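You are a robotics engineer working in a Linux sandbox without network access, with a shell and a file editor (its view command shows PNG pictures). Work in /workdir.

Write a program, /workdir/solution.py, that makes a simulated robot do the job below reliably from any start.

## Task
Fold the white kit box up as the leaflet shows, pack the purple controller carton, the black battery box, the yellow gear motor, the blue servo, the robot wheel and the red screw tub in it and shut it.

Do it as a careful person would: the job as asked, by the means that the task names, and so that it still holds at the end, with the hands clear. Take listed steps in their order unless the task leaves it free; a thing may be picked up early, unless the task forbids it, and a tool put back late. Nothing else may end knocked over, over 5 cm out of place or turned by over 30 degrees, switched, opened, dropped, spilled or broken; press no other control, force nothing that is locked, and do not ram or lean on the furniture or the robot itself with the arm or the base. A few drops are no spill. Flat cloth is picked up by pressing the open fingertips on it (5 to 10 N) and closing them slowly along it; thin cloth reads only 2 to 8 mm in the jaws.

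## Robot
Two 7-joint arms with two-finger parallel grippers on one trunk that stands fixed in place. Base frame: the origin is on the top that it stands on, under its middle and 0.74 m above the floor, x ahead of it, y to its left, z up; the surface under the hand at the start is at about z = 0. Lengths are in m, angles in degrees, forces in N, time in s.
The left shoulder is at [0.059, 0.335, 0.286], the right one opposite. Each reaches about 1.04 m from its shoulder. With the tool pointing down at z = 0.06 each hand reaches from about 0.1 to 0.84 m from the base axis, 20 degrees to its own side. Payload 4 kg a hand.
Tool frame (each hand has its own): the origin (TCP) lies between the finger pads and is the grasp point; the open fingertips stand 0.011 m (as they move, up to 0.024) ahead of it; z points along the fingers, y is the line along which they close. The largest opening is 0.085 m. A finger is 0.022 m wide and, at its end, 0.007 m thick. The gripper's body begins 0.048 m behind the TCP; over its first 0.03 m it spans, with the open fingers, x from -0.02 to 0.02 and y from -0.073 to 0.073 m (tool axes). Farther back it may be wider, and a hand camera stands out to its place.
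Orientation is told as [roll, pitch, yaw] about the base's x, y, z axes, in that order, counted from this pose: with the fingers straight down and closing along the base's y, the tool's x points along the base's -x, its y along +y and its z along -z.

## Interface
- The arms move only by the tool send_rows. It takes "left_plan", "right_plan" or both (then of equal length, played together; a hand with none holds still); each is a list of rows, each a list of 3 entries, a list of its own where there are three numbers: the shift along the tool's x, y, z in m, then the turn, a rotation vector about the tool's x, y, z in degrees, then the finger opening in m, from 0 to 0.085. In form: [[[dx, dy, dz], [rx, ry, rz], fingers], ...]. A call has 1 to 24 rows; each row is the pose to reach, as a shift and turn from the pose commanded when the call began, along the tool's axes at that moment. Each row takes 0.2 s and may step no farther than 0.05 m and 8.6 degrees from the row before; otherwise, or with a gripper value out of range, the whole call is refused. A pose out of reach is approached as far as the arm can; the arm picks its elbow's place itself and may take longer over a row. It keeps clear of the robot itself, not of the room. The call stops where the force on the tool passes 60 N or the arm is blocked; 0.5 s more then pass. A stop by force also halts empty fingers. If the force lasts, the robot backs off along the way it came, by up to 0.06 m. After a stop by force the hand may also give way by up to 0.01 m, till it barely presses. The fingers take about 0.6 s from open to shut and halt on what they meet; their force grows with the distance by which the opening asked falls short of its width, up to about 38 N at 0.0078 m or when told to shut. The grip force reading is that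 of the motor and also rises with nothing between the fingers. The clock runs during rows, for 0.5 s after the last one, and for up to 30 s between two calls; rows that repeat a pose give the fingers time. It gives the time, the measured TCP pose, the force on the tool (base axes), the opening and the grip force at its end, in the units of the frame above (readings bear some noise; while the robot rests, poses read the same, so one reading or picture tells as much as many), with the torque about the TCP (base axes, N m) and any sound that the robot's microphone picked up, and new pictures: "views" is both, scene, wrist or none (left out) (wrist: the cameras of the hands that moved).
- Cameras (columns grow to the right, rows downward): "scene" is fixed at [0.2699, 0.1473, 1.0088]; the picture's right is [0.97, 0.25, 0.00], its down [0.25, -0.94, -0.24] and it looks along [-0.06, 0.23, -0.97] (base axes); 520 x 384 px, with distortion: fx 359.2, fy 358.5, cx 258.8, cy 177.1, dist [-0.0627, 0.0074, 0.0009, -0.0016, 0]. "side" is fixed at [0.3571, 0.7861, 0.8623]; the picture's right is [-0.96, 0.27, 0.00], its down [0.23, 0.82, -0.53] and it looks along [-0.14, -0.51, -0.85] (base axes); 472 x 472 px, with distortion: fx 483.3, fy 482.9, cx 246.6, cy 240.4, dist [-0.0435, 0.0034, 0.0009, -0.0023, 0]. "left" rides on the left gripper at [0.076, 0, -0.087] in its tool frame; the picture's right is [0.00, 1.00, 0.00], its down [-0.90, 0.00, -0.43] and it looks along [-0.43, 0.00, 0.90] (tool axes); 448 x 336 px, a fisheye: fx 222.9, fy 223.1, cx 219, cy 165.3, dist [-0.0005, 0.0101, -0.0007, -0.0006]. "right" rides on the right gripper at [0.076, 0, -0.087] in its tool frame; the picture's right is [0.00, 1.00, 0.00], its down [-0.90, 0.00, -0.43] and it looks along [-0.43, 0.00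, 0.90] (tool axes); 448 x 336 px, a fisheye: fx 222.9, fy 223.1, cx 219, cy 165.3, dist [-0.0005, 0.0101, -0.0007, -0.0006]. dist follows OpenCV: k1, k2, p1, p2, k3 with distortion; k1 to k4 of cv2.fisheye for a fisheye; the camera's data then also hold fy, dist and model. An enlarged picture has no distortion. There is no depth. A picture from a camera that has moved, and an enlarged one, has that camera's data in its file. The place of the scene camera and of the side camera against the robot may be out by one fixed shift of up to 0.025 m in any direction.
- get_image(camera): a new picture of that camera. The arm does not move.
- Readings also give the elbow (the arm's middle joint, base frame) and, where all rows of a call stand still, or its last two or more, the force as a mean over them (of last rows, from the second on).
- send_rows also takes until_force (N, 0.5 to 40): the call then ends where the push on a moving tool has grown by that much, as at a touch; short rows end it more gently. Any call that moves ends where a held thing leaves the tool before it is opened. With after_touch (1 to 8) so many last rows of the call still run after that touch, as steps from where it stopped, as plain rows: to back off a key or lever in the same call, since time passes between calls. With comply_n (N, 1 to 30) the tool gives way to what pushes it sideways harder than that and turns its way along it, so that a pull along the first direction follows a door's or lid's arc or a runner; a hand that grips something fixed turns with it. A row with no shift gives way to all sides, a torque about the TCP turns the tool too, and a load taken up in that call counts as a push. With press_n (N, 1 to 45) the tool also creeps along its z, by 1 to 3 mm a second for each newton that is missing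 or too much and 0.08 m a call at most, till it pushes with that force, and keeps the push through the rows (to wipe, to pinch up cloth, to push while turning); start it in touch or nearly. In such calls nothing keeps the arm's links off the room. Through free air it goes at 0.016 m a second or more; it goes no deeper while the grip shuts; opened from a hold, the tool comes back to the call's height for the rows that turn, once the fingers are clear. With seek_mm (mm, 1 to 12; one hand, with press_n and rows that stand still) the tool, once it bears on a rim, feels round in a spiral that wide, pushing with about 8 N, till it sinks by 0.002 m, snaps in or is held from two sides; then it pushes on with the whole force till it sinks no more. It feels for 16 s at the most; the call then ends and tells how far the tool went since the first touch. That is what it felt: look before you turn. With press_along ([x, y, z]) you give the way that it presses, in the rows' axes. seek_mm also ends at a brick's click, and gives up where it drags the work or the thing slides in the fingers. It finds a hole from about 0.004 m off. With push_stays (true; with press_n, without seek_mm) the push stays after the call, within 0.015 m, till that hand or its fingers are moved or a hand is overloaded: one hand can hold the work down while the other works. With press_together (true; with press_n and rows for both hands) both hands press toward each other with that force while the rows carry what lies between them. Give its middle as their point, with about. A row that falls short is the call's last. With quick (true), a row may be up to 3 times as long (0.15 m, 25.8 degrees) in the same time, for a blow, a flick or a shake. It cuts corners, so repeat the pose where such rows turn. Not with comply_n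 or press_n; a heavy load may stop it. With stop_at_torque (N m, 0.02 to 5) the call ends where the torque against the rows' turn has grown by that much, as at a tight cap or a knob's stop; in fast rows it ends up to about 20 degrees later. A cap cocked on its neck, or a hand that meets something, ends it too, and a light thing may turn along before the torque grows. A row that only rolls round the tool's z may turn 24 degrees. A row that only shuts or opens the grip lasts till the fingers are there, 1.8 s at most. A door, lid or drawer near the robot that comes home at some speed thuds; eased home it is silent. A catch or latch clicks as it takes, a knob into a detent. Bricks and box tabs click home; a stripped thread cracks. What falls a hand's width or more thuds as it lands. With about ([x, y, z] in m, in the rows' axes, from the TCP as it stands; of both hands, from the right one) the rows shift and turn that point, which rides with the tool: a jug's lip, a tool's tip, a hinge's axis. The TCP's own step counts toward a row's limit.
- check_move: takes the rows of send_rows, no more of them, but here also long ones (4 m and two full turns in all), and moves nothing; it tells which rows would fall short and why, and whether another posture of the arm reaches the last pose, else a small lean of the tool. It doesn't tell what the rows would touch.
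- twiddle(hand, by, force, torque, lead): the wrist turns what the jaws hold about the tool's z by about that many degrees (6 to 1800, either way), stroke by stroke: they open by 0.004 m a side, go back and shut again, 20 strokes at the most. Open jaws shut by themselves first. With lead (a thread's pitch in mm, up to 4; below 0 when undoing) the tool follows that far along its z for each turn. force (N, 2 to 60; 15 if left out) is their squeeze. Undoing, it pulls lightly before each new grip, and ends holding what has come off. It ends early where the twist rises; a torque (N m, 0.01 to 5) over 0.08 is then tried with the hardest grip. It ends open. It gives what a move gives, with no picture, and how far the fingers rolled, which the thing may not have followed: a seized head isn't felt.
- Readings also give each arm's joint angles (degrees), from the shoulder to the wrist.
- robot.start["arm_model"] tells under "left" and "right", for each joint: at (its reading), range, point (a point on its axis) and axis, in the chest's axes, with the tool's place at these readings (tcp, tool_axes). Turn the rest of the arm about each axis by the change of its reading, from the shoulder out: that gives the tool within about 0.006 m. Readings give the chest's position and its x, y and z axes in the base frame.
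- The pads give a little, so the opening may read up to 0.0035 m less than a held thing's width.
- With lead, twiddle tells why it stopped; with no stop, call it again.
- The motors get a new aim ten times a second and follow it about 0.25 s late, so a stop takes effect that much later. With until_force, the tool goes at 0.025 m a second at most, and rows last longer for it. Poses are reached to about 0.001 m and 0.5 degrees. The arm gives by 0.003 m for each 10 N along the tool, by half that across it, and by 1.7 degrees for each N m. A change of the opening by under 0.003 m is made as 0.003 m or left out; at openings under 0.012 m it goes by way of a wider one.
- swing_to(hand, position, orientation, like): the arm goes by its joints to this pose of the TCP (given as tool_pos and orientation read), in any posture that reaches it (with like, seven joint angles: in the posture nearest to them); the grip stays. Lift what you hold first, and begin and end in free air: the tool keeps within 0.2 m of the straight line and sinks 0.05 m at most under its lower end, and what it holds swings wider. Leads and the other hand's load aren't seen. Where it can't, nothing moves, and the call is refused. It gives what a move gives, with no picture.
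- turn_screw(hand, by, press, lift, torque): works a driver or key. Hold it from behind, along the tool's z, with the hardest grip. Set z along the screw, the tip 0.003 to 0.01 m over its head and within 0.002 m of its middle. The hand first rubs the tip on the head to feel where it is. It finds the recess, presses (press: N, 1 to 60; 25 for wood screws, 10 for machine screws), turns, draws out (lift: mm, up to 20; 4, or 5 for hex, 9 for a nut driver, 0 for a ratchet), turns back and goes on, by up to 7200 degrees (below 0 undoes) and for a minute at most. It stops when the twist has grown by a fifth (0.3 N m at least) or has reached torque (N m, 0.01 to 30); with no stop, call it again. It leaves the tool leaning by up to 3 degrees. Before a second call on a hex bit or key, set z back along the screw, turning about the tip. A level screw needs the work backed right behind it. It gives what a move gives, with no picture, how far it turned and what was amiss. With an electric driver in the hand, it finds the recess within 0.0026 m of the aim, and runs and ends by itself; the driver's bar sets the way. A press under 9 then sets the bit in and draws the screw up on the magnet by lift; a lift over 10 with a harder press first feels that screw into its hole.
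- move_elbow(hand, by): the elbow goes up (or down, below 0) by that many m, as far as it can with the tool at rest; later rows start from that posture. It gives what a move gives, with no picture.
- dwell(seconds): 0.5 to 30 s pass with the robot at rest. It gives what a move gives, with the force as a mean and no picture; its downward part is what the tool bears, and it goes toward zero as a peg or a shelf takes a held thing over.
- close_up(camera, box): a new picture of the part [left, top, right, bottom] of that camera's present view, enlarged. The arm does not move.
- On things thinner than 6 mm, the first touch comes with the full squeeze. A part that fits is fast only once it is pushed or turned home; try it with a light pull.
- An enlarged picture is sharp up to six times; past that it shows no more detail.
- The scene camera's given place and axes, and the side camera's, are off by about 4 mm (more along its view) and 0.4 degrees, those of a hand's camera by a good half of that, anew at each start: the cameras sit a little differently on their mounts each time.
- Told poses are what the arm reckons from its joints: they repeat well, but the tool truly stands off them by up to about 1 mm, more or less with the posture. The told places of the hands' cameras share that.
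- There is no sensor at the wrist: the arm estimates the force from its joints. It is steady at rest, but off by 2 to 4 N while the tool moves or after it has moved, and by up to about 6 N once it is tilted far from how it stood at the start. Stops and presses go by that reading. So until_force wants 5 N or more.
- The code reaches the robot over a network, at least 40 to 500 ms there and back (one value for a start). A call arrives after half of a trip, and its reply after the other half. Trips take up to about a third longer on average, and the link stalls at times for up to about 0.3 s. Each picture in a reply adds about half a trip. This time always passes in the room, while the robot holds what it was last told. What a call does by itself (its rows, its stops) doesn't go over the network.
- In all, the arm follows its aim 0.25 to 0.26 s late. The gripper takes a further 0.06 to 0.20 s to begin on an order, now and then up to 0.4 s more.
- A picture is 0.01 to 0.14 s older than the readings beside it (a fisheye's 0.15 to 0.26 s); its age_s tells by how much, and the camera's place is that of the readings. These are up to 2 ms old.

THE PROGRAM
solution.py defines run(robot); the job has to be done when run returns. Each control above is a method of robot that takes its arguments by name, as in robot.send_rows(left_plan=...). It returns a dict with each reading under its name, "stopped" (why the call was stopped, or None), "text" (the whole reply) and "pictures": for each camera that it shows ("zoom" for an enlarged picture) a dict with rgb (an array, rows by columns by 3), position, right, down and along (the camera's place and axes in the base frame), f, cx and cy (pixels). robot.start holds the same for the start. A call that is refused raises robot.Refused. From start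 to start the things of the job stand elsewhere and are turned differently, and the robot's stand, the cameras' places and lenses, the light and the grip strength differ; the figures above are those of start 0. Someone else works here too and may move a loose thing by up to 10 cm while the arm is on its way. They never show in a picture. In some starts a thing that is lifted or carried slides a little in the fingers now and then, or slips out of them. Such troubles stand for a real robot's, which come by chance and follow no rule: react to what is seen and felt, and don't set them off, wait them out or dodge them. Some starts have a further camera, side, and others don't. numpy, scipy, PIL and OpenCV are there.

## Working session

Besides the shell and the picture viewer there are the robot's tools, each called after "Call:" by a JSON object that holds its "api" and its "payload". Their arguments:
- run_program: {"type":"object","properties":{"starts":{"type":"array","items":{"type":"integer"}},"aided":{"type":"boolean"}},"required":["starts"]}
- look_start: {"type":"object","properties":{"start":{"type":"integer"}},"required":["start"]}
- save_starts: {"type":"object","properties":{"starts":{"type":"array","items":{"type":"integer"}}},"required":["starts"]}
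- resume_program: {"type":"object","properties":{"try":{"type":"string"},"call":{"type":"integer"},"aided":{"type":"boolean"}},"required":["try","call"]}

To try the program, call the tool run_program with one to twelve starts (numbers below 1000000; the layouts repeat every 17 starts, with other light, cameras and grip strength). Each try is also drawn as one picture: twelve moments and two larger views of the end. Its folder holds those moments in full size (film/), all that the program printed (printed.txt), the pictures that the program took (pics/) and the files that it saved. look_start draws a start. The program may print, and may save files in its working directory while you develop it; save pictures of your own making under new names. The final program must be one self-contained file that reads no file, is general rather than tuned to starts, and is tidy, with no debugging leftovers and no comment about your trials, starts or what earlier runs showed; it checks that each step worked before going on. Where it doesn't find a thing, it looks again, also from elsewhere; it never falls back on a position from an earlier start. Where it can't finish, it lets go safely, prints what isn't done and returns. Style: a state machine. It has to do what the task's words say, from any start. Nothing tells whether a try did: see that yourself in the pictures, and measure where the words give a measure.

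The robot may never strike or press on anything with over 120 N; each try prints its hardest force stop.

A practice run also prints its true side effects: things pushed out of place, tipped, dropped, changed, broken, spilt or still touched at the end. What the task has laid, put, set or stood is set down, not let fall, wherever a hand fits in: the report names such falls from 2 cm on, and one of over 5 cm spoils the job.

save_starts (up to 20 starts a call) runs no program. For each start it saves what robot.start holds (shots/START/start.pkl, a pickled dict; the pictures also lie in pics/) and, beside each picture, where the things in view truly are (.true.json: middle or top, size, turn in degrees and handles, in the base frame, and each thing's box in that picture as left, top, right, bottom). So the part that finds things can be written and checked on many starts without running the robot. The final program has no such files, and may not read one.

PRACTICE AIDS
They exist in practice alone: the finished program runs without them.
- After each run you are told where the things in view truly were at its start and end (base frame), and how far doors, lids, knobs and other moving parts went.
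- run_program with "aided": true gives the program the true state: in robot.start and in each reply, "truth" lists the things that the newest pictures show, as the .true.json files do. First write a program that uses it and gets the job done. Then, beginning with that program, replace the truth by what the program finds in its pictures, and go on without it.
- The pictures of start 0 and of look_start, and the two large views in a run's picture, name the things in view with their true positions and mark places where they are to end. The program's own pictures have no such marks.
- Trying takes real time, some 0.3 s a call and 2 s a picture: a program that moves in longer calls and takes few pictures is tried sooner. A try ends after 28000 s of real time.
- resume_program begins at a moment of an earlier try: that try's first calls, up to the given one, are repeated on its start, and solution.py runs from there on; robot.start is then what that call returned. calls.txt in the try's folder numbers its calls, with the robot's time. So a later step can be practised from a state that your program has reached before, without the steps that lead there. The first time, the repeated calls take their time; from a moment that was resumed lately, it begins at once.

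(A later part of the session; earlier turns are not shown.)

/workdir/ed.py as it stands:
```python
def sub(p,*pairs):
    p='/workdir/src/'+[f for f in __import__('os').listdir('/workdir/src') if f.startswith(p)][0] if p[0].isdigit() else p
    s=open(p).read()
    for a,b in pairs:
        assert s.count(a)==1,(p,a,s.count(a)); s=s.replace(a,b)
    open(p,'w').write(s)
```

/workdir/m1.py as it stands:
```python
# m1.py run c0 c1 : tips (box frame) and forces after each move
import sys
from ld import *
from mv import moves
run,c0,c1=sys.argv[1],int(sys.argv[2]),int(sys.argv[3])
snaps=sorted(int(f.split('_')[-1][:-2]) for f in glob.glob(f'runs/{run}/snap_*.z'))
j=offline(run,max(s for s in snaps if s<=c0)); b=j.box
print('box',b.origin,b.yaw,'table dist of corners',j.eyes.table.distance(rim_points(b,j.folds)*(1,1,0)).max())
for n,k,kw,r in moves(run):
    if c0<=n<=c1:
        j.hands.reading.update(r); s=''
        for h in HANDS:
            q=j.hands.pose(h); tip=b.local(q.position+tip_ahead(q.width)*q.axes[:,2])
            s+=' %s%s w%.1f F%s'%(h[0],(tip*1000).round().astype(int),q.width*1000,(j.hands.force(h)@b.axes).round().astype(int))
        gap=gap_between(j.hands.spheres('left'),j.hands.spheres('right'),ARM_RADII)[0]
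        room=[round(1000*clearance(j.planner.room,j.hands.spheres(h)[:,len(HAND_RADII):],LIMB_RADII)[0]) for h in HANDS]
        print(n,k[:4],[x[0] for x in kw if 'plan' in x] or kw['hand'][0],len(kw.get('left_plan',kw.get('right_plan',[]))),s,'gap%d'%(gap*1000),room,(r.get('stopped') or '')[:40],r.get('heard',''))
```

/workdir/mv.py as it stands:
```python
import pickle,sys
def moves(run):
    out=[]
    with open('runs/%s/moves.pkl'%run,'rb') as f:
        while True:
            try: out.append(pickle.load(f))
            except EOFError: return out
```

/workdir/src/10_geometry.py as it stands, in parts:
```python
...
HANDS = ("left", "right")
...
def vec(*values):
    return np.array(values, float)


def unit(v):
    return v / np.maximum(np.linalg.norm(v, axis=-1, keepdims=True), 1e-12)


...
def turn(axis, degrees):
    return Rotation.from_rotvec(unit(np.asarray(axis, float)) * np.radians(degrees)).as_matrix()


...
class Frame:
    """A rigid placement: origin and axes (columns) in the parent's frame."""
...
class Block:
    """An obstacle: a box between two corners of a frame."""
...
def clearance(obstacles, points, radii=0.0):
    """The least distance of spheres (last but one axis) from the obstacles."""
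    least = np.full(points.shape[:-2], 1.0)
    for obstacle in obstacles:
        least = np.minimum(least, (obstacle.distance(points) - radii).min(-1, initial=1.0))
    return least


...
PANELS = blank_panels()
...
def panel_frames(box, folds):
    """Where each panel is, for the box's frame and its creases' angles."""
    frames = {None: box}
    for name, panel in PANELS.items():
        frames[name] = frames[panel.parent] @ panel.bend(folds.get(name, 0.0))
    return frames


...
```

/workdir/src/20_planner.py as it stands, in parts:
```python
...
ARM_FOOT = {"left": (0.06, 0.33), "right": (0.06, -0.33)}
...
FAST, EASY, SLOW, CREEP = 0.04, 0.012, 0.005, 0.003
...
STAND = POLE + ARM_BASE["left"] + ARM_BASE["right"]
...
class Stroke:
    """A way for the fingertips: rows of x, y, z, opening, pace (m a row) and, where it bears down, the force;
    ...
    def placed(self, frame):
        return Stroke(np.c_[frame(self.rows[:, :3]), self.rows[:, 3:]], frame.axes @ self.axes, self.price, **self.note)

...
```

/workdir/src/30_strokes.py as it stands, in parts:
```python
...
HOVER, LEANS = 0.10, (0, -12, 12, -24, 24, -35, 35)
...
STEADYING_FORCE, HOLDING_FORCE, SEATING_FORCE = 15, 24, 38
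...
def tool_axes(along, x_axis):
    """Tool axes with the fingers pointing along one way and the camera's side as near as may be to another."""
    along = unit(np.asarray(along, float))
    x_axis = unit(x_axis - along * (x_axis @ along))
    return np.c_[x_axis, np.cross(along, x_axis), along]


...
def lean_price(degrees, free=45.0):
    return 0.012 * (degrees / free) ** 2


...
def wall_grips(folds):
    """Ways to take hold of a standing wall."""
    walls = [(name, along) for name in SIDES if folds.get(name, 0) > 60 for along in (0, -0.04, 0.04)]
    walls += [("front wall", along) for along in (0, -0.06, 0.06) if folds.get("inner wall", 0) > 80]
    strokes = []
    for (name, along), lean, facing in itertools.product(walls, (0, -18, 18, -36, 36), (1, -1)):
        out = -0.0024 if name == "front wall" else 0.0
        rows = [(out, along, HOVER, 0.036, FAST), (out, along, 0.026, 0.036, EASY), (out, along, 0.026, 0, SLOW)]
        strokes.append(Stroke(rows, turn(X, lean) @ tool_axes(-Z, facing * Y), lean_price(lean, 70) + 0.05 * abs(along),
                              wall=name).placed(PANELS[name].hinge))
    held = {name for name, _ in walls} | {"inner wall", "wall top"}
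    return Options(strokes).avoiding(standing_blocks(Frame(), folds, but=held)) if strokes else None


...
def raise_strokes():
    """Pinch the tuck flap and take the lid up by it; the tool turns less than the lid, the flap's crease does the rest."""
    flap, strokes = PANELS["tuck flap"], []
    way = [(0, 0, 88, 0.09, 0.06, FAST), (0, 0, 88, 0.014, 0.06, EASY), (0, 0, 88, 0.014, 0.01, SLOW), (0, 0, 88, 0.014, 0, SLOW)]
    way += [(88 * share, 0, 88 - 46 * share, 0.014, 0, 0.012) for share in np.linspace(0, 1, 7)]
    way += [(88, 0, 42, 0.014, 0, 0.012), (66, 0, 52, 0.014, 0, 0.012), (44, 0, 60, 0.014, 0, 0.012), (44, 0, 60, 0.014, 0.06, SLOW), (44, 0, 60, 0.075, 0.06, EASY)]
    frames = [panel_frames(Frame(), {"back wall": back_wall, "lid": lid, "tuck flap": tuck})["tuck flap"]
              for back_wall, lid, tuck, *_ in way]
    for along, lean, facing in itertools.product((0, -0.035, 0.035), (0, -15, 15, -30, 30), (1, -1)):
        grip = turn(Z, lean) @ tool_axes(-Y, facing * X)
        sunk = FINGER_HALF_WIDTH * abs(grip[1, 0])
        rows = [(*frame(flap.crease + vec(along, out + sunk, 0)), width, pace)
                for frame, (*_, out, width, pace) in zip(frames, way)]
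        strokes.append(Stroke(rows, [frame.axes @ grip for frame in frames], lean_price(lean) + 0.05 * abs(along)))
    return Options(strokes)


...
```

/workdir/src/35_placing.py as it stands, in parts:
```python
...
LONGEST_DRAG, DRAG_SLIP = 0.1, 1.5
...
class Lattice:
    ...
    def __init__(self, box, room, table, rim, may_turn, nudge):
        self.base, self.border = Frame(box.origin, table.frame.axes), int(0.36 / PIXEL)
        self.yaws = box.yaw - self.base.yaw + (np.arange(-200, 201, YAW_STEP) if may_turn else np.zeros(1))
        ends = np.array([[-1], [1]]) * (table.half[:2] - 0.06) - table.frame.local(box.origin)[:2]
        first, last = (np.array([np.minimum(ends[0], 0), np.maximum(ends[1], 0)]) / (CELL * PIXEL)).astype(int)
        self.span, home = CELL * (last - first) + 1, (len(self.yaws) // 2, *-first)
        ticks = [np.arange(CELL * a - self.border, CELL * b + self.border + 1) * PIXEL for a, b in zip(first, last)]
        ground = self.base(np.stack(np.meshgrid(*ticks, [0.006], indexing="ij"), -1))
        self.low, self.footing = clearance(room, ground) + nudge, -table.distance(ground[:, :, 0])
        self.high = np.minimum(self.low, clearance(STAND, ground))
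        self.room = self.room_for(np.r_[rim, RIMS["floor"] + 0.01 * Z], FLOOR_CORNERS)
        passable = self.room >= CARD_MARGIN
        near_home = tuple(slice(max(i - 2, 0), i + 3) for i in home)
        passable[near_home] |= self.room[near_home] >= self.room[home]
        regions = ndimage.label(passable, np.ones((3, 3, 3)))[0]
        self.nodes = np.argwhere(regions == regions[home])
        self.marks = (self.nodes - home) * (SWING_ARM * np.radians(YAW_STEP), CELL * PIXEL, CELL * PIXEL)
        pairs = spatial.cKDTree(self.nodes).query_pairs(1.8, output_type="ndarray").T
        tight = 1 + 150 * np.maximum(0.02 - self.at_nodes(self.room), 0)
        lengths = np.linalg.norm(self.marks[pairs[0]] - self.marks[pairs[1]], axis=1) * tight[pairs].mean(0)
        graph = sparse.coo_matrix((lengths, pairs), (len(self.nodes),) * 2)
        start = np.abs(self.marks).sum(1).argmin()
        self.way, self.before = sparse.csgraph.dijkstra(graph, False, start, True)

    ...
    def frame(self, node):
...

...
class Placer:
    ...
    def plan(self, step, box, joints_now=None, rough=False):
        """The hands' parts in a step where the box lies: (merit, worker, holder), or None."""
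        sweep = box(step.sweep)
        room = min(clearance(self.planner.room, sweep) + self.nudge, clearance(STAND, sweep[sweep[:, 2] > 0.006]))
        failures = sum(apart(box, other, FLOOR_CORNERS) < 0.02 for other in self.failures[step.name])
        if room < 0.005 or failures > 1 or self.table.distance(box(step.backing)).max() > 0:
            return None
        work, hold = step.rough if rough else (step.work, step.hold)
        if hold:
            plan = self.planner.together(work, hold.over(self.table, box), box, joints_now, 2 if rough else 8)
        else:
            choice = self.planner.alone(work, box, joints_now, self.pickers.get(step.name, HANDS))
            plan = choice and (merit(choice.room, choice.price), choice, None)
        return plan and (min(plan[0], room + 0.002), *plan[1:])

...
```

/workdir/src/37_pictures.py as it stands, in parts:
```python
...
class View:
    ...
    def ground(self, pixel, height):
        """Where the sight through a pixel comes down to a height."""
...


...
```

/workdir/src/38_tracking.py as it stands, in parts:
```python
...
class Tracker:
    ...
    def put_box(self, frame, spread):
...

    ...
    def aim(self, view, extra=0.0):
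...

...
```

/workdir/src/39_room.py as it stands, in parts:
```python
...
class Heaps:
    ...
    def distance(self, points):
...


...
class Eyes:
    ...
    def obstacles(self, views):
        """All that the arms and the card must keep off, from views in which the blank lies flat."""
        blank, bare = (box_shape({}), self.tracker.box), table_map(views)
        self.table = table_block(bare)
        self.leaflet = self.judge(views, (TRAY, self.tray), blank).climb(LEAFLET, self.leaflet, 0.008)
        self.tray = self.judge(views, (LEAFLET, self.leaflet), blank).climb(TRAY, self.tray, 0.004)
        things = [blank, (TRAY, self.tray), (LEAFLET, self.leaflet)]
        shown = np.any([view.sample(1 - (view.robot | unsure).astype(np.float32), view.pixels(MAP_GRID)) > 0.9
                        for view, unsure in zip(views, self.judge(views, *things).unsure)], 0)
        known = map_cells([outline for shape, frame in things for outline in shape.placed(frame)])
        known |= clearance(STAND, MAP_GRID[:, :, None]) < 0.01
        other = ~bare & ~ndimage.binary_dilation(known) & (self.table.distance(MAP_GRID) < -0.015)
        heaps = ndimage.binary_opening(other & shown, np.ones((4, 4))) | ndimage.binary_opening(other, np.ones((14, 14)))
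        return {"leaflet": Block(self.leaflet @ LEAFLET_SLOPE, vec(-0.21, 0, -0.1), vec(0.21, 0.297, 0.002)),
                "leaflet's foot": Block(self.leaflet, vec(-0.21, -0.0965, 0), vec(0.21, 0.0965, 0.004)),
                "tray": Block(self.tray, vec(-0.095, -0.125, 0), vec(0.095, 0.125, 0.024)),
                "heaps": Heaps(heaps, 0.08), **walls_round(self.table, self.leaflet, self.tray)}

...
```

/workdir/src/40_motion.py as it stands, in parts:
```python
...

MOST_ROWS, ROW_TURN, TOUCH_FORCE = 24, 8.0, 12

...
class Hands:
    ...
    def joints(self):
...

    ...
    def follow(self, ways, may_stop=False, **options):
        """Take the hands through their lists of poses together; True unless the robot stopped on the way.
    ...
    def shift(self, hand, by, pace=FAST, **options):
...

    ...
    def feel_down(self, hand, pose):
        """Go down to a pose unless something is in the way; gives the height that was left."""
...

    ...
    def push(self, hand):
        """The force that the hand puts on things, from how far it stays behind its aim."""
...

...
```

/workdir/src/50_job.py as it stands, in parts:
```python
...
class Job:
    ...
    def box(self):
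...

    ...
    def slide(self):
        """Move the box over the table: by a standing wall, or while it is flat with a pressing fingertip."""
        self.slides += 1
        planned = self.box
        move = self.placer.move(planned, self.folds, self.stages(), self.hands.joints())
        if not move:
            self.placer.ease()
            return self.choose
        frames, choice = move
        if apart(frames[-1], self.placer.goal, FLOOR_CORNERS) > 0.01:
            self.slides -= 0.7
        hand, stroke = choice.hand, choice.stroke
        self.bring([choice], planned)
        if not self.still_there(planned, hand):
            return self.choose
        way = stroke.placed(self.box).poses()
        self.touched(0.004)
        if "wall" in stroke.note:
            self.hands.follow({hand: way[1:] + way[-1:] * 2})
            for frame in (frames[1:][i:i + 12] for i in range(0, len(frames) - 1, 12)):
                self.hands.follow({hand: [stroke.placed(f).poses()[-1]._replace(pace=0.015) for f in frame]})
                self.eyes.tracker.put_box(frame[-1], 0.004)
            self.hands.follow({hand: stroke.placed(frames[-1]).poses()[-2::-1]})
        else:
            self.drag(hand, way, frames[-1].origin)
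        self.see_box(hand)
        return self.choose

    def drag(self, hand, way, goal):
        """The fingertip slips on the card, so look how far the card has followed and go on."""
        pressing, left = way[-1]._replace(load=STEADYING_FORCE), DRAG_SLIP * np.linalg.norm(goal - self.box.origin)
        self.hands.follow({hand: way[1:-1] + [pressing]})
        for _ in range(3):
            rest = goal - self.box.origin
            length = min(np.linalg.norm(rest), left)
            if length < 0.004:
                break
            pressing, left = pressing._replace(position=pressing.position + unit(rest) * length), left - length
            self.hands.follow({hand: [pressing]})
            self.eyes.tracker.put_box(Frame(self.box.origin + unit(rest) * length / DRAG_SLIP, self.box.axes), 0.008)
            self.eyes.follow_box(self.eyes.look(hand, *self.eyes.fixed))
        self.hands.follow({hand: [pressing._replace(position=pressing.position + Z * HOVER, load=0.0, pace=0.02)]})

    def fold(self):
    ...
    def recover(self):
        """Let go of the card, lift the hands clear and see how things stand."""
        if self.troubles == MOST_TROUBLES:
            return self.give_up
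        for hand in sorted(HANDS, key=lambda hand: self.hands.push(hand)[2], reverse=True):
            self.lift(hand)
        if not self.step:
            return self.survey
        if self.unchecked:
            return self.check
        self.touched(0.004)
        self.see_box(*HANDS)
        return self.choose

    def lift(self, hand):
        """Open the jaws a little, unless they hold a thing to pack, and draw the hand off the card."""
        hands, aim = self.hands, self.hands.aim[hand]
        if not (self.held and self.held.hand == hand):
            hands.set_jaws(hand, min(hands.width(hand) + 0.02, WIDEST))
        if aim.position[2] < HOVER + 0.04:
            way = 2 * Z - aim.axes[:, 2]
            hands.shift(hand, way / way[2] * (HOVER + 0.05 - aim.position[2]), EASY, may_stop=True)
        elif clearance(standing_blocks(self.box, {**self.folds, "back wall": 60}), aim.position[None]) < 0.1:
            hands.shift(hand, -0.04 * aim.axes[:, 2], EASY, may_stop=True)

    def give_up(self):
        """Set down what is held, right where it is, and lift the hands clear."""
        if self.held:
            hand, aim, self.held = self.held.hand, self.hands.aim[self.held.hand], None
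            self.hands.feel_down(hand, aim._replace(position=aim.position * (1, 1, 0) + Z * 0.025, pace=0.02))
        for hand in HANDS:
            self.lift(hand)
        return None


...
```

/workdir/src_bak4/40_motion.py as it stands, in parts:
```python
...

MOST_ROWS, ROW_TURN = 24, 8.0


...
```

```bash
cd /workdir && python3 m1.py 067_start98 29 44 | cut -c1-220; python3 m1.py 067_start98 222 240 | cut -c1-200; sed -n 1,22p src/10*.py; sed -n 140,422p src/20*.py
```

```text
box [0.1162 0.1265 0.    ] 112.72836254825894 table dist of corners -0.0348677599307014
30 swin l 0  l[111 152 399] w85.0 F[0 1 0] r[-221  554  387] w85.0 F[ 0 -2  1] gap268 [311, 113]  
31 swin r 0  l[111 152 399] w85.0 F[0 1 0] r[-192  152  359] w85.0 F[ 1 -2  2] gap147 [311, 50]  
32 swin r 0  l[111 152 399] w85.0 F[0 1 0] r[-182   69  417] w85.0 F[ 0 -3  0] gap133 [311, 43]  
33 swin r 0  l[111 152 399] w85.0 F[0 1 0] r[-149   56  430] w85.0 F[ 0 -3  2] gap107 [311, 43]  
34 swin r 0  l[111 152 399] w85.0 F[0 1 0] r[-30   0 114] w85.0 F[ 0 -1 -1] gap85 [311, 107]  
35 send ['r'] 2  l[111 152 399] w85.0 F[0 1 0] r[-30   0 101] w0.0 F[ 1 -1  0] gap85 [311, 107]  
38 send ['r'] 7  l[111 152 399] w85.0 F[0 1 0] r[-30  -1   1] w0.0 F[ 0 -2 24] gap111 [311, 116]  
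39 send ['r'] 7  l[111 152 399] w85.0 F[0 1 0] r[-30  -4   2] w0.0 F[ 0 -2  3] gap114 [311, 115] stopped in row 3 (right hand): the force 
40 send ['r'] 1  l[111 152 399] w85.0 F[0 1 0] r[-29  -4   2] w20.0 F[ 1 -3  1] gap115 [311, 115]  
41 send ['r'] 11  l[111 152 399] w85.0 F[0 1 0] r[-29  -4 126] w20.0 F[ 0 -1  0] gap92 [311, 104]  
box [0.1164 0.1408 0.    ] 71.5964729825023 table dist of corners 0.06674606161185814
223 swin r 0  l[ 359 -177  372] w36.0 F[1 0 0] r[ -44 -278  348] w36.0 F[ 1 -1  1] gap280 [320, 79]  
224 swin l 0  l[116 -65 220] w36.0 F[ 1  0 -1] r[ -44 -277  348] w36.0 F[ 1 -1  0] gap131 [322, 79]  
225 swin l 0  l[  0   7 145] w36.0 F[0 0 0] r[ -44 -277  348] w36.0 F[ 1 -1  1] gap67 [324, 79]  
226 swin l 0  l[-28  47 104] w36.0 F[0 0 1] r[ -44 -277  348] w36.0 F[ 1 -1  0] gap179 [327, 79]  
227 swin r 0  l[-28  46 103] w36.0 F[0 0 0] r[  30 -150  133] w36.0 F[0 0 0] gap109 [327, 88]  
228 send ['r', 'l'] 1  l[-28  46 102] w0.0 F[ 0 -1  1] r[  30 -150  132] w0.0 F[0 0 0] gap110 [327, 88]  
232 send ['l'] 7  l[-14  45   1] w0.0 F[-4 -2 20] r[  30 -150  132] w0.0 F[0 0 0] gap117 [318, 88]  
234 send ['r'] 24  l[-14  45   1] w0.0 F[-4 -2 21] r[ 32 -55  79] w0.0 F[ 0 -2  1] gap22 [318, 102]  
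235 send ['r'] 24  l[-14  46   1] w0.0 F[-4 -2 21] r[ 31 -48  70] w0.0 F[ 1 -1  3] gap16 [318, 6]  
236 send ['r'] 1  l[-14  46   1] w0.0 F[-4 -1 21] r[ 32 -48  69] w19.6 F[ 0 -2  1] gap17 [318, 6]  
237 send ['r'] 5  l[-14  46   1] w0.0 F[-4 -2 20] r[ 31 -48  69] w20.0 F[ 0 -1  1] gap16 [318, 6]  
238 send ['r'] 1  l[-14  46   1] w0.0 F[-4 -1 21] r[ 32 -48  71] w39.6 F[ 0 -1  2] gap16 [318, 6]  
239 send ['r'] 5  l[-14  46   1] w0.0 F[-3 -1 21] r[ 32 -48  71] w39.6 F[ 0 -1  2] gap16 [318, 6]  
240 send ['r'] 1  l[-14  46   1] w0.0 F[-4 -1 21] r[ 33 -48  75] w60.1 F[ 0 -1  2] gap16 [318, 6]  
import collections
import copy
import itertools
import re

import cv2
import numpy as np
from scipy import ndimage, optimize, sparse, spatial
from scipy.spatial.transform import Rotation

# ---------------------------------------------------------------- geometry

X, Y, Z = np.eye(3)
TOOL_DOWN = np.diag([-1.0, 1.0, -1.0])
HANDS = ("left", "right")
OTHER = {"left": "right", "right": "left"}


class Trouble(Exception):
    """A step did not work out."""


        return joints


def in_parts(**parts):
    """The rows of named parts in one list, and each part's slice of it."""
    ends = dict(zip(parts, itertools.accumulate(map(len, parts.values()))))
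    return sum(parts.values(), []), {name: slice(ends[name] - len(rows), ends[name]) for name, rows in parts.items()}


class Stroke:
    """A way for the fingertips: rows of x, y, z, opening, pace (m a row) and, where it bears down, the force;
    the tool's axes for all rows or for each; in the note, among other things, the slices of its named parts."""

    def __init__(self, rows, axes, price=0.0, **note):
        self.rows = np.array([(*row, 0.0)[:6] for row in rows], float)
        self.axes, self.price, self.note = np.broadcast_to(axes, (len(rows), 3, 3)), price, note

    def placed(self, frame):
        return Stroke(np.c_[frame(self.rows[:, :3]), self.rows[:, 3:]], frame.axes @ self.axes, self.price, **self.note)

    @property
    def positions(self):
        return self.rows[:, :3] - tip_ahead(self.rows[:, 3:4]) * self.axes[:, :, 2]

    def poses(self, *parts):
        poses = [Pose(p, axes, *row[3:]) for p, axes, row in zip(self.positions, self.axes, self.rows)]
        return [pose for part in parts for pose in poses[self.note[part]]] if parts else poses

    def key_rows(self, apart=0.03):
        """The rows that stand for the whole way."""
        marks, keys = np.c_[self.rows[:, :4], 0.1 * self.axes[:, :, 2]], {0, len(self.rows) - 1}
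        while True:
            distance = np.linalg.norm(marks[:, None] - marks[sorted(keys)], axis=-1).min(1)
            if distance.max() < apart:
                return sorted(keys)
            keys.add(int(distance.argmax()))


Pose = collections.namedtuple("Pose", "position axes width pace load", defaults=[FAST, 0.0])


class Options:
    """Strokes of one kind in the frame of the work, stacked for trying them all at once."""

    def __init__(self, strokes):
        keys = strokes[0].key_rows()
        self.strokes = np.array(strokes, object)
        self.positions = np.array([stroke.positions[keys] for stroke in strokes])
        self.axes = np.array([stroke.axes[keys] for stroke in strokes])
        self.prices = np.array([stroke.price for stroke in strokes])
        self.spheres = hand_spheres(self.positions, self.axes, [stroke.rows[keys, 3] for stroke in strokes])
        self.room = (self.spheres[..., TIPS + 2:, 2] - HAND_RADII[TIPS + 2:]).min((1, 2)) + 0.012

    def avoiding(self, obstacles, keys=slice(None), allowance=0.016, weight=1):
        """Take obstacles into account that keep their place in the frame of the work."""
        gap = clearance(obstacles, self.spheres[:, keys], HAND_RADII)
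        self.room = np.minimum(self.room, weight * gap.min(1) + allowance)
        return self

    def over(self, table, frame):
        """The options whose fingertips come down well within the table."""
        backed = copy.copy(self)
        backed.room = np.minimum(self.room, -table.distance(frame(self.spheres[:, 1:, 0]) * (1, 1, 0)).max(1) - 0.006)
        return backed

    def thinned(self, count):
        """A few of the options that differ most from each other."""
        good = np.flatnonzero(self.room > LEAST_ROOM)
        marks = self.spheres[good, -1][:, [0, 16, 17]].reshape(len(good), 9)
        chosen, distance = [], 1.0 - self.prices[good]
        while len(chosen) < min(count, len(good)):
            chosen.append(np.argmax(distance - 4 * self.prices[good]))
            distance = np.minimum(distance, np.linalg.norm(marks - marks[chosen[-1]], axis=1))
        few, index = copy.copy(self), good[chosen]
        for name in ("strokes", "positions", "axes", "prices", "spheres", "room"):
            setattr(few, name, getattr(self, name)[index])
        return few

    def carried(self, frames):
        """The options in the base frame, with their last pose taken along through frames and lifted off there."""
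        moving = copy.copy(self)
        parts = [(frames[0], slice(None))] + [(frame, slice(-1, None)) for frame in frames[1:]] + [(frames[-1], slice(1))]
        moving.positions = np.concatenate([frame(self.positions[:, part]) for frame, part in parts], 1)
        moving.axes = np.concatenate([frame.axes @ self.axes[:, part] for frame, part in parts], 1)
        moving.spheres = np.concatenate([frame(self.spheres[:, part]) for frame, part in parts], 1)
        return moving


ENOUGH_ROOM, SWING_ROOM, LEAST_ROOM, HIGHEST_HAND = 0.03, 0.022, 0.008, 0.82
SWIVELS = np.radians([0, -18, 18, -38, 38])

# A stroke (in the frame of the work) as one arm can follow it.
Choice = collections.namedtuple("Choice", "hand stroke joints spheres room price")


def merit(room, price):
    return np.minimum(room, ENOUGH_ROOM) - price


class Survey:
    """The choices that one arm has, the best first."""

    def __init__(self, hand, *columns):
        self.hand, self.columns = hand, columns
        self.strokes, self.joints, self.spheres, self.room, self.price = columns

    def __len__(self):
        return len(self.room)

    def __getitem__(self, i):
        return Choice(self.hand, *(column[i] for column in self.columns))

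    def only(self, index):
        return Survey(self.hand, *(column[index] for column in self.columns))

    def spread(self, most, apart):
        """The first choices that differ clearly in fingertip, wrist, camera or elbow."""
        marks = self.spheres[:, -1, [0, 16, 17, len(HAND_RADII) + 5]] * np.array([1, 1, 0.6, 0.5])[:, None]
        marks = np.concatenate([marks, self.spheres[:, 1, [0, 16]]], 1)
        free, chosen = np.ones(len(marks), bool), []
        while free.any() and len(chosen) < most:
            chosen.append(np.argmax(free))
            free &= np.linalg.norm(marks - marks[chosen[-1]], axis=-1).max(-1) > apart
        return self.only(chosen)

    def partner(self, other):
        """The choice that goes best with one of the other arm, and the merit of the two."""
        gap = gap_between(self.spheres, other.spheres, ARM_RADII).min(1) - 0.008
        merits = merit(np.minimum(np.minimum(self.room, other.room), gap), self.price + other.price)
        return merits.max(), self[merits.argmax()]


class Planner:
    """Chooses hands, leans and elbows that keep clear of the room and of each other."""

    def __init__(self, start):
        self.arms = {hand: Arm(hand, start) for hand in HANDS}
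        self.things, self.shunned = {}, {hand: [] for hand in HANDS}
        self.random = np.random.default_rng(0)

    def without(self, *names):
        """The same planner, blind to things that are to be touched."""
        other = copy.copy(self)
        other.things = {name: thing for name, thing in self.things.items() if name not in names}
        return other

    @property
    def room(self):
        return list(self.things.values())

    def survey(self, hand, options, frame, joints_now=None):
        """All that one arm can do of the options."""
        index = np.flatnonzero(options.room > LEAST_ROOM)
        hands = frame(options.spheres[index])
        room = np.minimum(options.room[index], clearance(self.room + STAND, hands, HAND_RADII).min(1, initial=1))
        keep = room > LEAST_ROOM
        count = len(SWIVELS)
        index, hands, room = (np.repeat(a[keep], count, 0) for a in (index, hands, room))
        swivel = np.tile(SWIVELS, len(index) // count)
        joints, limbs, slack = self.arms[hand].inverse(
            frame(options.positions[index]), frame.axes @ options.axes[index], swivel[:, None])
        jumps = np.abs(np.diff(joints, axis=1)).max((1, 2), initial=0)
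        room = np.minimum(room, np.minimum(slack.min(1, initial=1), 0.1 * (1.1 - jumps)))
        keep = room > LEAST_ROOM
        index, hands, room, swivel, joints, limbs = (a[keep] for a in (index, hands, room, swivel, joints, limbs))
        room = np.minimum(room, clearance(self.room + POLE + ARM_BASE[OTHER[hand]], limbs, LIMB_RADII).min(1, initial=1))
        price = options.prices[index] + 0.004 * np.abs(swivel)
        if joints_now is not None:
            price = price + 0.002 * np.abs(joints[:, 0] - joints_now[hand]).max(-1, initial=0)
            for posture in self.shunned[hand]:
                price = price + 0.01 * np.exp(-np.sum((joints[:, 0] - posture) ** 2, -1) / 0.6)
        order = np.argsort(-merit(room, price))
        survey = Survey(hand, options.strokes[index], joints, np.concatenate([hands, limbs], -2), room, price)
        return survey.only(order[room[order] > LEAST_ROOM])

    def alone(self, options, frame, joints_now=None, hands=HANDS):
        """The best way for a single hand, or None."""
        surveys = [self.survey(hand, options, frame, joints_now) for hand in hands]
        return max((survey[0] for survey in surveys if survey), key=lambda c: merit(c.room, c.price), default=None)

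    def together(self, work, hold, frame, joints_now=None, tries=8):
        """The best working and holding hand for a step: (merit, worker, holder), or None."""
        best = None
        for hand in HANDS:
            workers = self.survey(hand, work, frame, joints_now)
            if not workers:
                continue
            holders = self.survey(OTHER[hand], hold, frame, joints_now)
            if not holders:
                continue
            workers, holders = (survey.spread(25 * tries, 0.02) for survey in (workers, holders))
            for worker in workers.spread(tries, 0.07):
                if best and merit(worker.room, worker.price) < best[0]:
                    break
                holder = holders.partner(worker)[1]
                value, worker = workers.partner(holder)
                if value + worker.price + holder.price > LEAST_ROOM and (not best or value > best[0]):
                    best = (value, worker, holder)
        return best

    def gaps(self, hand, joints, width, obstacles, other):
        """How much room an arm has in each of some postures."""
        spheres = self.arms[hand].spheres(joints, width)
        gripper, upper_arm = spheres[:, :len(HAND_RADII)], spheres[:, len(HAND_RADII):len(HAND_RADII) + 4]
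        own = np.linalg.norm(gripper[:, :, None] - upper_arm[:, None], axis=-1) - HAND_RADII[:, None] - LIMB_RADII[3]
        return np.minimum.reduce([
            clearance(self.room + POLE + ARM_BASE[OTHER[hand]] + obstacles, spheres, ARM_RADII),
            gap_between(spheres, other, ARM_RADII) - 0.008, clearance(ARM_BASE[hand], gripper, HAND_RADII), own.min((1, 2)),
            (spheres[..., 2] - ARM_RADII).min(-1) - 0.02, HIGHEST_HAND - gripper[..., 2].max(-1)])

    def rests(self, hand, joints_now, obstacles, keep_off):
        """Raised postures that are out of the way: the handiest, then those that are farther off."""
        now = joints_now[hand]
        joints = np.radians([(j1, j2, 0, j4, 0, min(180 - j2 - j4, 100), 0) for j1 in range(-160, 161, 16)
                             for j2, j4 in ((-35, 120), (-15, 100), (5, 85), (20, 70))]) + now * np.eye(7)[6]
        gap = self.gaps(hand, joints, WIDEST, obstacles, keep_off)
        apart = gap_between(self.arms[hand].spheres(joints, WIDEST), keep_off, ARM_RADII)
        costs = np.abs(joints - now).max(1) - 6 * np.minimum(gap, 0.08) + 99 * (gap < 0.035)
        picks = dict.fromkeys(np.argmin(costs - 10 * np.minimum(apart, wanted)) for wanted in (0.1, 0.2, 0.35))
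        return [joints[i] for i in picks if gap[i] >= 0.035]


class Router:
    """Finds an arm's way between two postures, while the other arm stands still."""

    def __init__(self, planner, hand, start, goal, *scene):
        self.arm, self.random, self.ends = planner.arms[hand], planner.random, np.array([start, goal])
        self.gaps = lambda joints: planner.gaps(hand, joints, *scene)
        self.end_gaps = self.gaps(self.ends)

    def towards(self, a, b):
        """The last free posture on the straight way from a to b."""
        way = np.linspace(a, b, int(np.abs(b - a).sum() / 0.06) + 3)
        off_ends = np.abs(way[:, None] - self.ends).max(-1)
        blocked = self.gaps(way) < np.minimum((self.end_gaps - 0.003 + 0.04 * off_ends).min(1), SWING_ROOM)
        return way[max(blocked.argmax() - 2, 0)] if blocked.any() else b

    def grow(self, rounds):
        """Grow a tree of postures from each end till the two meet; each posture is kept with its way from the root."""
        trees = [[[end]] for end in self.ends]
        for count in range(rounds):
            aim = self.ends[count // 2 % 2] + self.random.uniform(0, 1) * (self.ends.mean(0) - self.ends[count // 2 % 2])
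            aim = aim + self.random.normal(0, 0.4 + min(count / 150, 0.8), 7) - 0.15 * vec(0, 1, 0, 1, 0, 0, 0)
            aim, ways = np.clip(aim, 0.12 - JOINT_LIMITS, JOINT_LIMITS - 0.12), []
            aim[3] = max(aim[3], 0.3)
            for tree in trees[::(-1) ** count]:
                way = tree[np.argmin(np.linalg.norm([way[-1] for way in tree] - aim, axis=1))]
                reached = self.towards(way[-1], aim)
                ways.append(way + [reached])
                if np.abs(reached - way[-1]).max() > 0.08:
                    tree.append(ways[-1])
                met, aim = reached is aim, reached
            if met:
                return (ways[0] + ways[1][-2::-1])[::(-1) ** count]
        return None

    def shortened(self, way):
        for _ in range(40):
            marks = np.r_[0, np.cumsum(np.linalg.norm(np.diff(way, axis=0), axis=1) + 1e-9)]
            cuts = np.sort(np.clip(self.random.uniform(-0.3, 1.3, 2), 0, 1)) * marks[-1]
            a, b = np.array([np.interp(cuts, marks, angles) for angles in np.transpose(way)]).T
            kept = [p for p, mark in zip(way, marks) if mark < cuts[0]] + [a, b] + [p for p, mark in zip(way, marks) if mark > cuts[1]]
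            if len(kept) <= len(way) and self.towards(a, b) is b:
                way = kept
        return way

    def legs(self, a, b):
        """A straight way in parts over which the tool neither strays nor sinks much."""
        tips = self.arm.forward(np.linspace(a, b, 9))[0]
        stray = np.linalg.norm(tips - np.linspace(tips[0], tips[-1], 9), axis=1).max()
        if stray < 0.15 and min(tips[0, 2], tips[-1, 2]) - tips[:, 2].min() < 0.03:
            return [b]
        return self.legs(a, (a + b) / 2) + self.legs((a + b) / 2, b)

    def route(self, rounds):
        """Postures to swing through, or None."""
        way = list(self.ends)
        if self.end_gaps[1] < 0:
            return None
        if self.towards(*way) is not way[1]:
            way = self.grow(rounds)
            way = way and self.shortened(way)
        return way and [posture for a, b in zip(way, way[1:]) for posture in self.legs(a, b)]
```

```bash
cd /workdir && cat > /tmp/e.py <<'E'
from ed import sub
sub('10',('import collections\nimport copy','import collections\nimport contextlib\nimport copy'))
sub('39',('Block(self.leaflet, vec(-0.21, -0.0965, 0), vec(0.21, 0.0965, 0.004))','Block(self.leaflet, vec(-0.21, -0.0965, -1), vec(0.21, 0.0965, 0.004))'),
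 ('Block(self.tray, vec(-0.095, -0.125, 0), vec(0.095, 0.125, 0.024))','Block(self.tray, vec(-0.095, -0.125, -1), vec(0.095, 0.125, 0.024))'))
sub('35',('self.low, self.footing = clearance(room, ground) + nudge, -table.distance(ground[:, :, 0])',
          'self.low, self.footing = clearance(room, ground - Z * 0.1) + nudge, -table.distance(ground[:, :, 0])'),
 ('''        room = min(clearance(self.planner.room, sweep) + self.nudge, clearance(STAND, sweep[sweep[:, 2] > 0.006]))
''','''        room = min(clearance(self.planner.room, sweep - Z * self.nudge) + self.nudge,
                   clearance(STAND, sweep[sweep[:, 2] > 0.006]))
'''))
sub('30',('''    """Ways to take hold of a standing wall."""''','''    """Ways to take hold of a standing wall; a side is better, since squeezing the front wall works its tabs loose."""'''),
('''        out = -0.0024 if name == "front wall" else 0.0
''','''        out, price = (-0.0024, 0.008) if name == "front wall" else (0.0, 0.0)
'''),
('''        strokes.append(Stroke(rows, turn(X, lean) @ tool_axes(-Z, facing * Y), lean_price(lean, 70) + 0.05 * abs(along),
                              wall=name).placed(PANELS[name].hinge))
''','''        axes, price = turn(X, lean) @ tool_axes(-Z, facing * Y), price + lean_price(lean, 70) + 0.05 * abs(along)
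        strokes.append(Stroke(rows, axes, price, wall=name).placed(PANELS[name].hinge))
'''),
('''    """Pinch the tuck flap and take the lid up by it; the tool turns less than the lid, the flap's crease does the rest."""
    flap, strokes = PANELS["tuck flap"], []
    way = [(0, 0, 88, 0.09, 0.06, FAST), (0, 0, 88, 0.014, 0.06, EASY), (0, 0, 88, 0.014, 0.01, SLOW), (0, 0, 88, 0.014, 0, SLOW)]
    way += [(88 * share, 0, 88 - 46 * share, 0.014, 0, 0.012) for share in np.linspace(0, 1, 7)]
    way += [(88, 0, 42, 0.014, 0, 0.012), (66, 0, 52, 0.014, 0, 0.012), (44, 0, 60, 0.014, 0, 0.012), (44, 0, 60, 0.014, 0.06, SLOW), (44, 0, 60, 0.075, 0.06, EASY)]
    frames = [panel_frames(Frame(), {"back wall": back_wall, "lid": lid, "tuck flap": tuck})["tuck flap"]
              for back_wall, lid, tuck, *_ in way]
''','''    """Pinch the tuck flap and take the lid up by it; the tool turns less than the lid, the flap's crease does the rest.

    The way gives the back wall's and the flap's angle, how far the fingertips are up the flap and outside it, the
    opening and the pace."""
    flap, strokes = PANELS["tuck flap"], []
    way = [(0, 88, 0.09, 0.014, 0.066, FAST), (0, 88, 0.012, 0.014, 0.066, EASY), (0, 88, 0.013, 0, 0.01, SLOW)]
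    way += [(88 * share, 88 - 46 * share, 0.014, 0, 0, 0.012 if share else SLOW) for share in np.r_[0, np.linspace(0, 1, 7)]]
    way += [(*angles, 0.014, 0, 0, 0.012) for angles in ((88, 42), (66, 52), (44, 60))]
    way += [(44, 60, 0.014, 0, 0.06, SLOW), (44, 60, 0.075, 0, 0.06, EASY)]
    frames = [panel_frames(Frame(), {"back wall": back_wall, "tuck flap": tuck})["tuck flap"] for back_wall, tuck, *_ in way]
'''),
('''        rows = [(*frame(flap.crease + vec(along, out + sunk, 0)), width, pace)
                for frame, (*_, out, width, pace) in zip(frames, way)]
''','''        rows = [(*frame(flap.crease + vec(along, up + sunk, -outside)), width, pace)
                for frame, (*_, up, outside, width, pace) in zip(frames, way)]
'''))
sub('50',('''            self.drag(hand, way, frames[-1].origin)
''','''            self.drag(choice, way, frames[-1].origin)
'''),
('''    def drag(self, hand, way, goal):
        """The fingertip slips on the card, so look how far the card has followed and go on."""
        pressing, left = way[-1]._replace(load=STEADYING_FORCE), DRAG_SLIP * np.linalg.norm(goal - self.box.origin)
''','''    def drag(self, choice, way, goal):
        """The fingertip slips on the card, so look how far the card has followed and go on, unless the fingers jam."""
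        hand, pressing = choice.hand, way[-1]._replace(load=STEADYING_FORCE)
        left = DRAG_SLIP * np.linalg.norm(goal - self.box.origin)
'''),
('''            self.hands.follow({hand: [pressing]})
            self.eyes.tracker.put_box(Frame(self.box.origin + unit(rest)''','''            if not self.hands.follow({hand: [pressing]}, may_stop=True, until_force=JAMMING_FORCE):
                self.planner.shunned[hand].append(choice.joints[0])
                break
            self.eyes.tracker.put_box(Frame(self.box.origin + unit(rest)'''),
('''        self.hands.follow({hand: [pressing._replace(position=pressing.position + Z * HOVER, load=0.0, pace=0.02)]})
''','''        self.hands.shift(hand, Z * (HOVER + 0.005), 0.02)
'''),
('''        for hand in sorted(HANDS, key=lambda hand: self.hands.push(hand)[2], reverse=True):
            self.lift(hand)
        if not self.step:''','''        self.lift_hands()
        if not self.step:'''),
('''    def lift(self, hand):
        """Open the jaws a little, unless they hold a thing to pack, and draw the hand off the card."""
''','''    def lift_hands(self):
        """The hand that holds the card down goes last; one that is hemmed in tries again, edging to its own side."""
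        waiting = sorted(HANDS, key=lambda hand: self.hands.push(hand)[2], reverse=True)
        for edging in (0.0, 0.0, 0.1):
            for hand in list(waiting):
                with contextlib.suppress(Trouble, self.robot.Refused):
                    self.lift(hand, Y * edging * ARM_FOOT[hand][1])
                    waiting.remove(hand)

    def lift(self, hand, aside):
        """Open the jaws a little, unless they hold a thing to pack, and draw the hand off the card."""
'''),
('way / way[2] * (HOVER + 0.05 - aim.position[2]), EASY','way / way[2] * (HOVER + 0.05 - aim.position[2]) + aside, EASY'),
('hands.shift(hand, -0.04 * aim.axes[:, 2], EASY','hands.shift(hand, aside - 0.04 * aim.axes[:, 2], EASY'),
('''            self.hands.feel_down(hand, aim._replace(position=aim.position * (1, 1, 0) + Z * 0.025, pace=0.02))
        for hand in HANDS:
            self.lift(hand)
''','''            with contextlib.suppress(Trouble, self.robot.Refused):
                self.hands.feel_down(hand, aim._replace(position=aim.position * (1, 1, 0) + Z * 0.025, pace=0.02))
        self.lift_hands()
'''))
sub('40',('MOST_ROWS, ROW_TURN, TOUCH_FORCE = 24, 8.0, 12','MOST_ROWS, ROW_TURN = 24, 8.0\nTOUCH_FORCE, JAMMING_FORCE = 12, 25'))
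E
PYTHONPATH=. python3 /tmp/e.py; grep -n "" runs/067_start94/log.txt | sed -n 122,140p | cut -c1-200; grep -n "item wheel" -B3 -A3 runs/067_start99/log.txt | cut -c1-200 | head -40
```

```text
122:SEEK purple controller carton t=681 call=352 
123:     item carton left True err -0.3,0.6,1 
124:     item box left True err -0.2,0.7,0 
125:     item motor left True err -0.0,1.7,-1 
126:     item servo left True err -0.4,1.4,2 
127:     item wheel left True err -1.5,1.4,0 
128:     item tub left True err -0.2,1.7,0 
129:FETCH black battery box t=689 call=358 
130:     item box left True err 0.0,-0.5,0 
131:     item box left True err -6.2,-26.4,0 
132:   stopped send_rows stopped in row 3 (left hand): the force on the tool changed by as much as was asked; the commanded pose now lies on the row's line, as far along as the tool got
133:SEEK purple controller carton t=707 call=366 
134:     item box left True err 0.4,0.9,0 
135:FETCH black battery box t=712 call=371 
136:     item box left True err 2.3,-1.6,-12 
137:     item box left True err 0.5,-3.0,-29 
138:STOW black battery box t=725 call=380 
139:     lesc seen box 230,273,149 d0.7 err -0.4,-0.1,-0.1 
140:     item box left True err -0.5,-1.6,2 
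101-     item box left True err -0.9,-0.3,-1 
102-     item motor left True err -1.1,0.1,0 
103-     item servo left True err -1.7,1.4,0 
104:     item wheel left True err -2.2,-0.3,0 
105-     item tub left True err -0.6,-0.1,0 
106-FETCH purple controller carton t=616 call=295 
107-     item carton left True err -1.2,0.3,0 
--
116-     lesc seen box 208,201,-23 d0.8 err -0.1,1.1,0.2 
117-     item motor left True err 0.0,-0.4,1 
118-FETCH robot wheel t=688 call=336 
119:     item wheel left True err -1.3,1.2,0 
120:     item wheel left True err -23.1,42.1,0 
121-SEEK black battery box t=700 call=343 
122:     item wheel left True err 0.0,0.2,0 
123-FETCH blue servo t=704 call=348 
124-     item servo left True err -2.3,1.0,0 
125-     item servo left True err -2.8,0.6,0 
--
127-     lesc seen box 208,201,-23 d0.9 err -0.2,1.3,0.2 
128-     item servo left True err 0.3,1.1,0 
129-FETCH robot wheel t=735 call=367 
130:     item wheel left True err -1.5,1.1,0 
131:     item wheel left True err -2.0,1.0,0 
132-STOW robot wheel t=752 call=377 
133-     lesc seen box 211,199,-23 d1.0 err 0.1,0.8,0.1 
134:     item wheel left True err -0.7,0.1,0 
135-SLIDE black battery box t=768 call=387 
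136-     move ('left', {'wall': 'front wall'}, 5, array([0.256, 0.226]), -39)
137-     lesc seen box 206,200,-24 d1.0 err -2.1,1.0,0.3 
--
162-     item box left True err -0.2,1.5,1 
163-     item motor left True err -1.1,-0.1,2 
164-     item servo left True err -0.9,-1.2,-3 
165:     item wheel left True err -1.0,1.1,0 
166-     item tub left True err -1.6,-0.3,0 
167-FOLD lid t=896 call=459 m21 l z[ 0.  -0.3] x[-1.  0.] @[  0 248] | r z[0.2 0.5] x[ 0.  -0.8] @[  0 -72]
168-     lerisc seen box 267,217,-48 d0.6 err -1.2,-0.2,0.5 rw=86/92
```

```bash
cd /workdir && cat S.sh; time ./S.sh 5 12 13 9 > /dev/null 2>&1; cut -c1-420 o1.txt | head -60
```

```text
#!/bin/bash
# S.sh layouts... : sim in the background on both cores -> o1.txt
cd /workdir; : > o1.txt; printf '%s\n' "$@" | xargs -P2 -I{} sh -c 'timeout 900 python3 sim.py {} 2>&1 | tail -4 >> o1.txt'; sort -n o1.txt
12 0 OK t=850 cpu=114 n0 [12,15,123 2s] ls:r7 [22,12,143 8s] [22,12,148 7s] rs:r4 lfe:l13 [27,11,144 7s] rbe:r13 [24,6,130 4s] rfe:l21 [23,16,90 2s] lbe:r13 [20,5,160 3s] fw:l9 iw:l13 [21,22,131 6s] rw:r19 [27,22,105 3s] tf:r19 lw:r11 [14,16,86 6s] [13,15,85 2s] bw:l4 + + + + + + [-6,18,40 2s] ld:l3 
5 0 FAIL t=540 cpu=153 n28 [13,14,125 2s] ls:r4 [21,16,-149 8s] rs:r5 rbe:r17 [18,14,-143 6s] rfe:r13 lbe:l15 [19,5,-177 6s] lfe:l13 fw:l8 iw:l11 [18,0,-67 5s] [19,-2,-10 7s] rw:l18 lw:r15 [19,-3,-8 3s] tf:l8 [none] [none] [none] [none] [none] [none] [none] [none] 
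13 0 OK t=941 cpu=145 n0 [15,13,112 4s] ls:r14 [25,10,97 13s] rs:r11 rfe:r17 lbe:r12 [9,14,107 14s] lfe:r20 rbe:l20 fw:l15 [23,16,82 9s] iw:l5 tf:r15 [36,10,73 8s] rw:l20 [14,6,-50 8s] lw:l5 [13,8,-56 4s] bw:r2 + + + + [19,11,-42 2s] + [20,14,-21 2s] + [20,14,-27 4s] ld:l2 
9 0 OK t=1036 cpu=182 n0 [16,19,143 5s] [14,15,143 2s] [12,15,144 2s] ls:r7 [20,11,109 10s] [21,12,109 7s] rs:r1 rfe:l19 [20,11,110 10s] rbe:r11 [21,12,110 4s] lbe:r3 [8,16,105 5s] lfe:r16 fw:l14 [16,15,42 6s] [27,27,113 9s] [26,26,107 8s] iw:l1 tf:r18 lw:r11 [33,20,133 6s] rw:r16 [15,14,83 5s] [-3,18,59 5s] bw:l1 + [-3,15,43 3s] + + + + [-2,18,53 2s] + [-2,18,58 3s] ld:l6 {'leaflet iw rows': 0}
real	5m47.140s
user	10m1.141s
sys	0m5.406s
```

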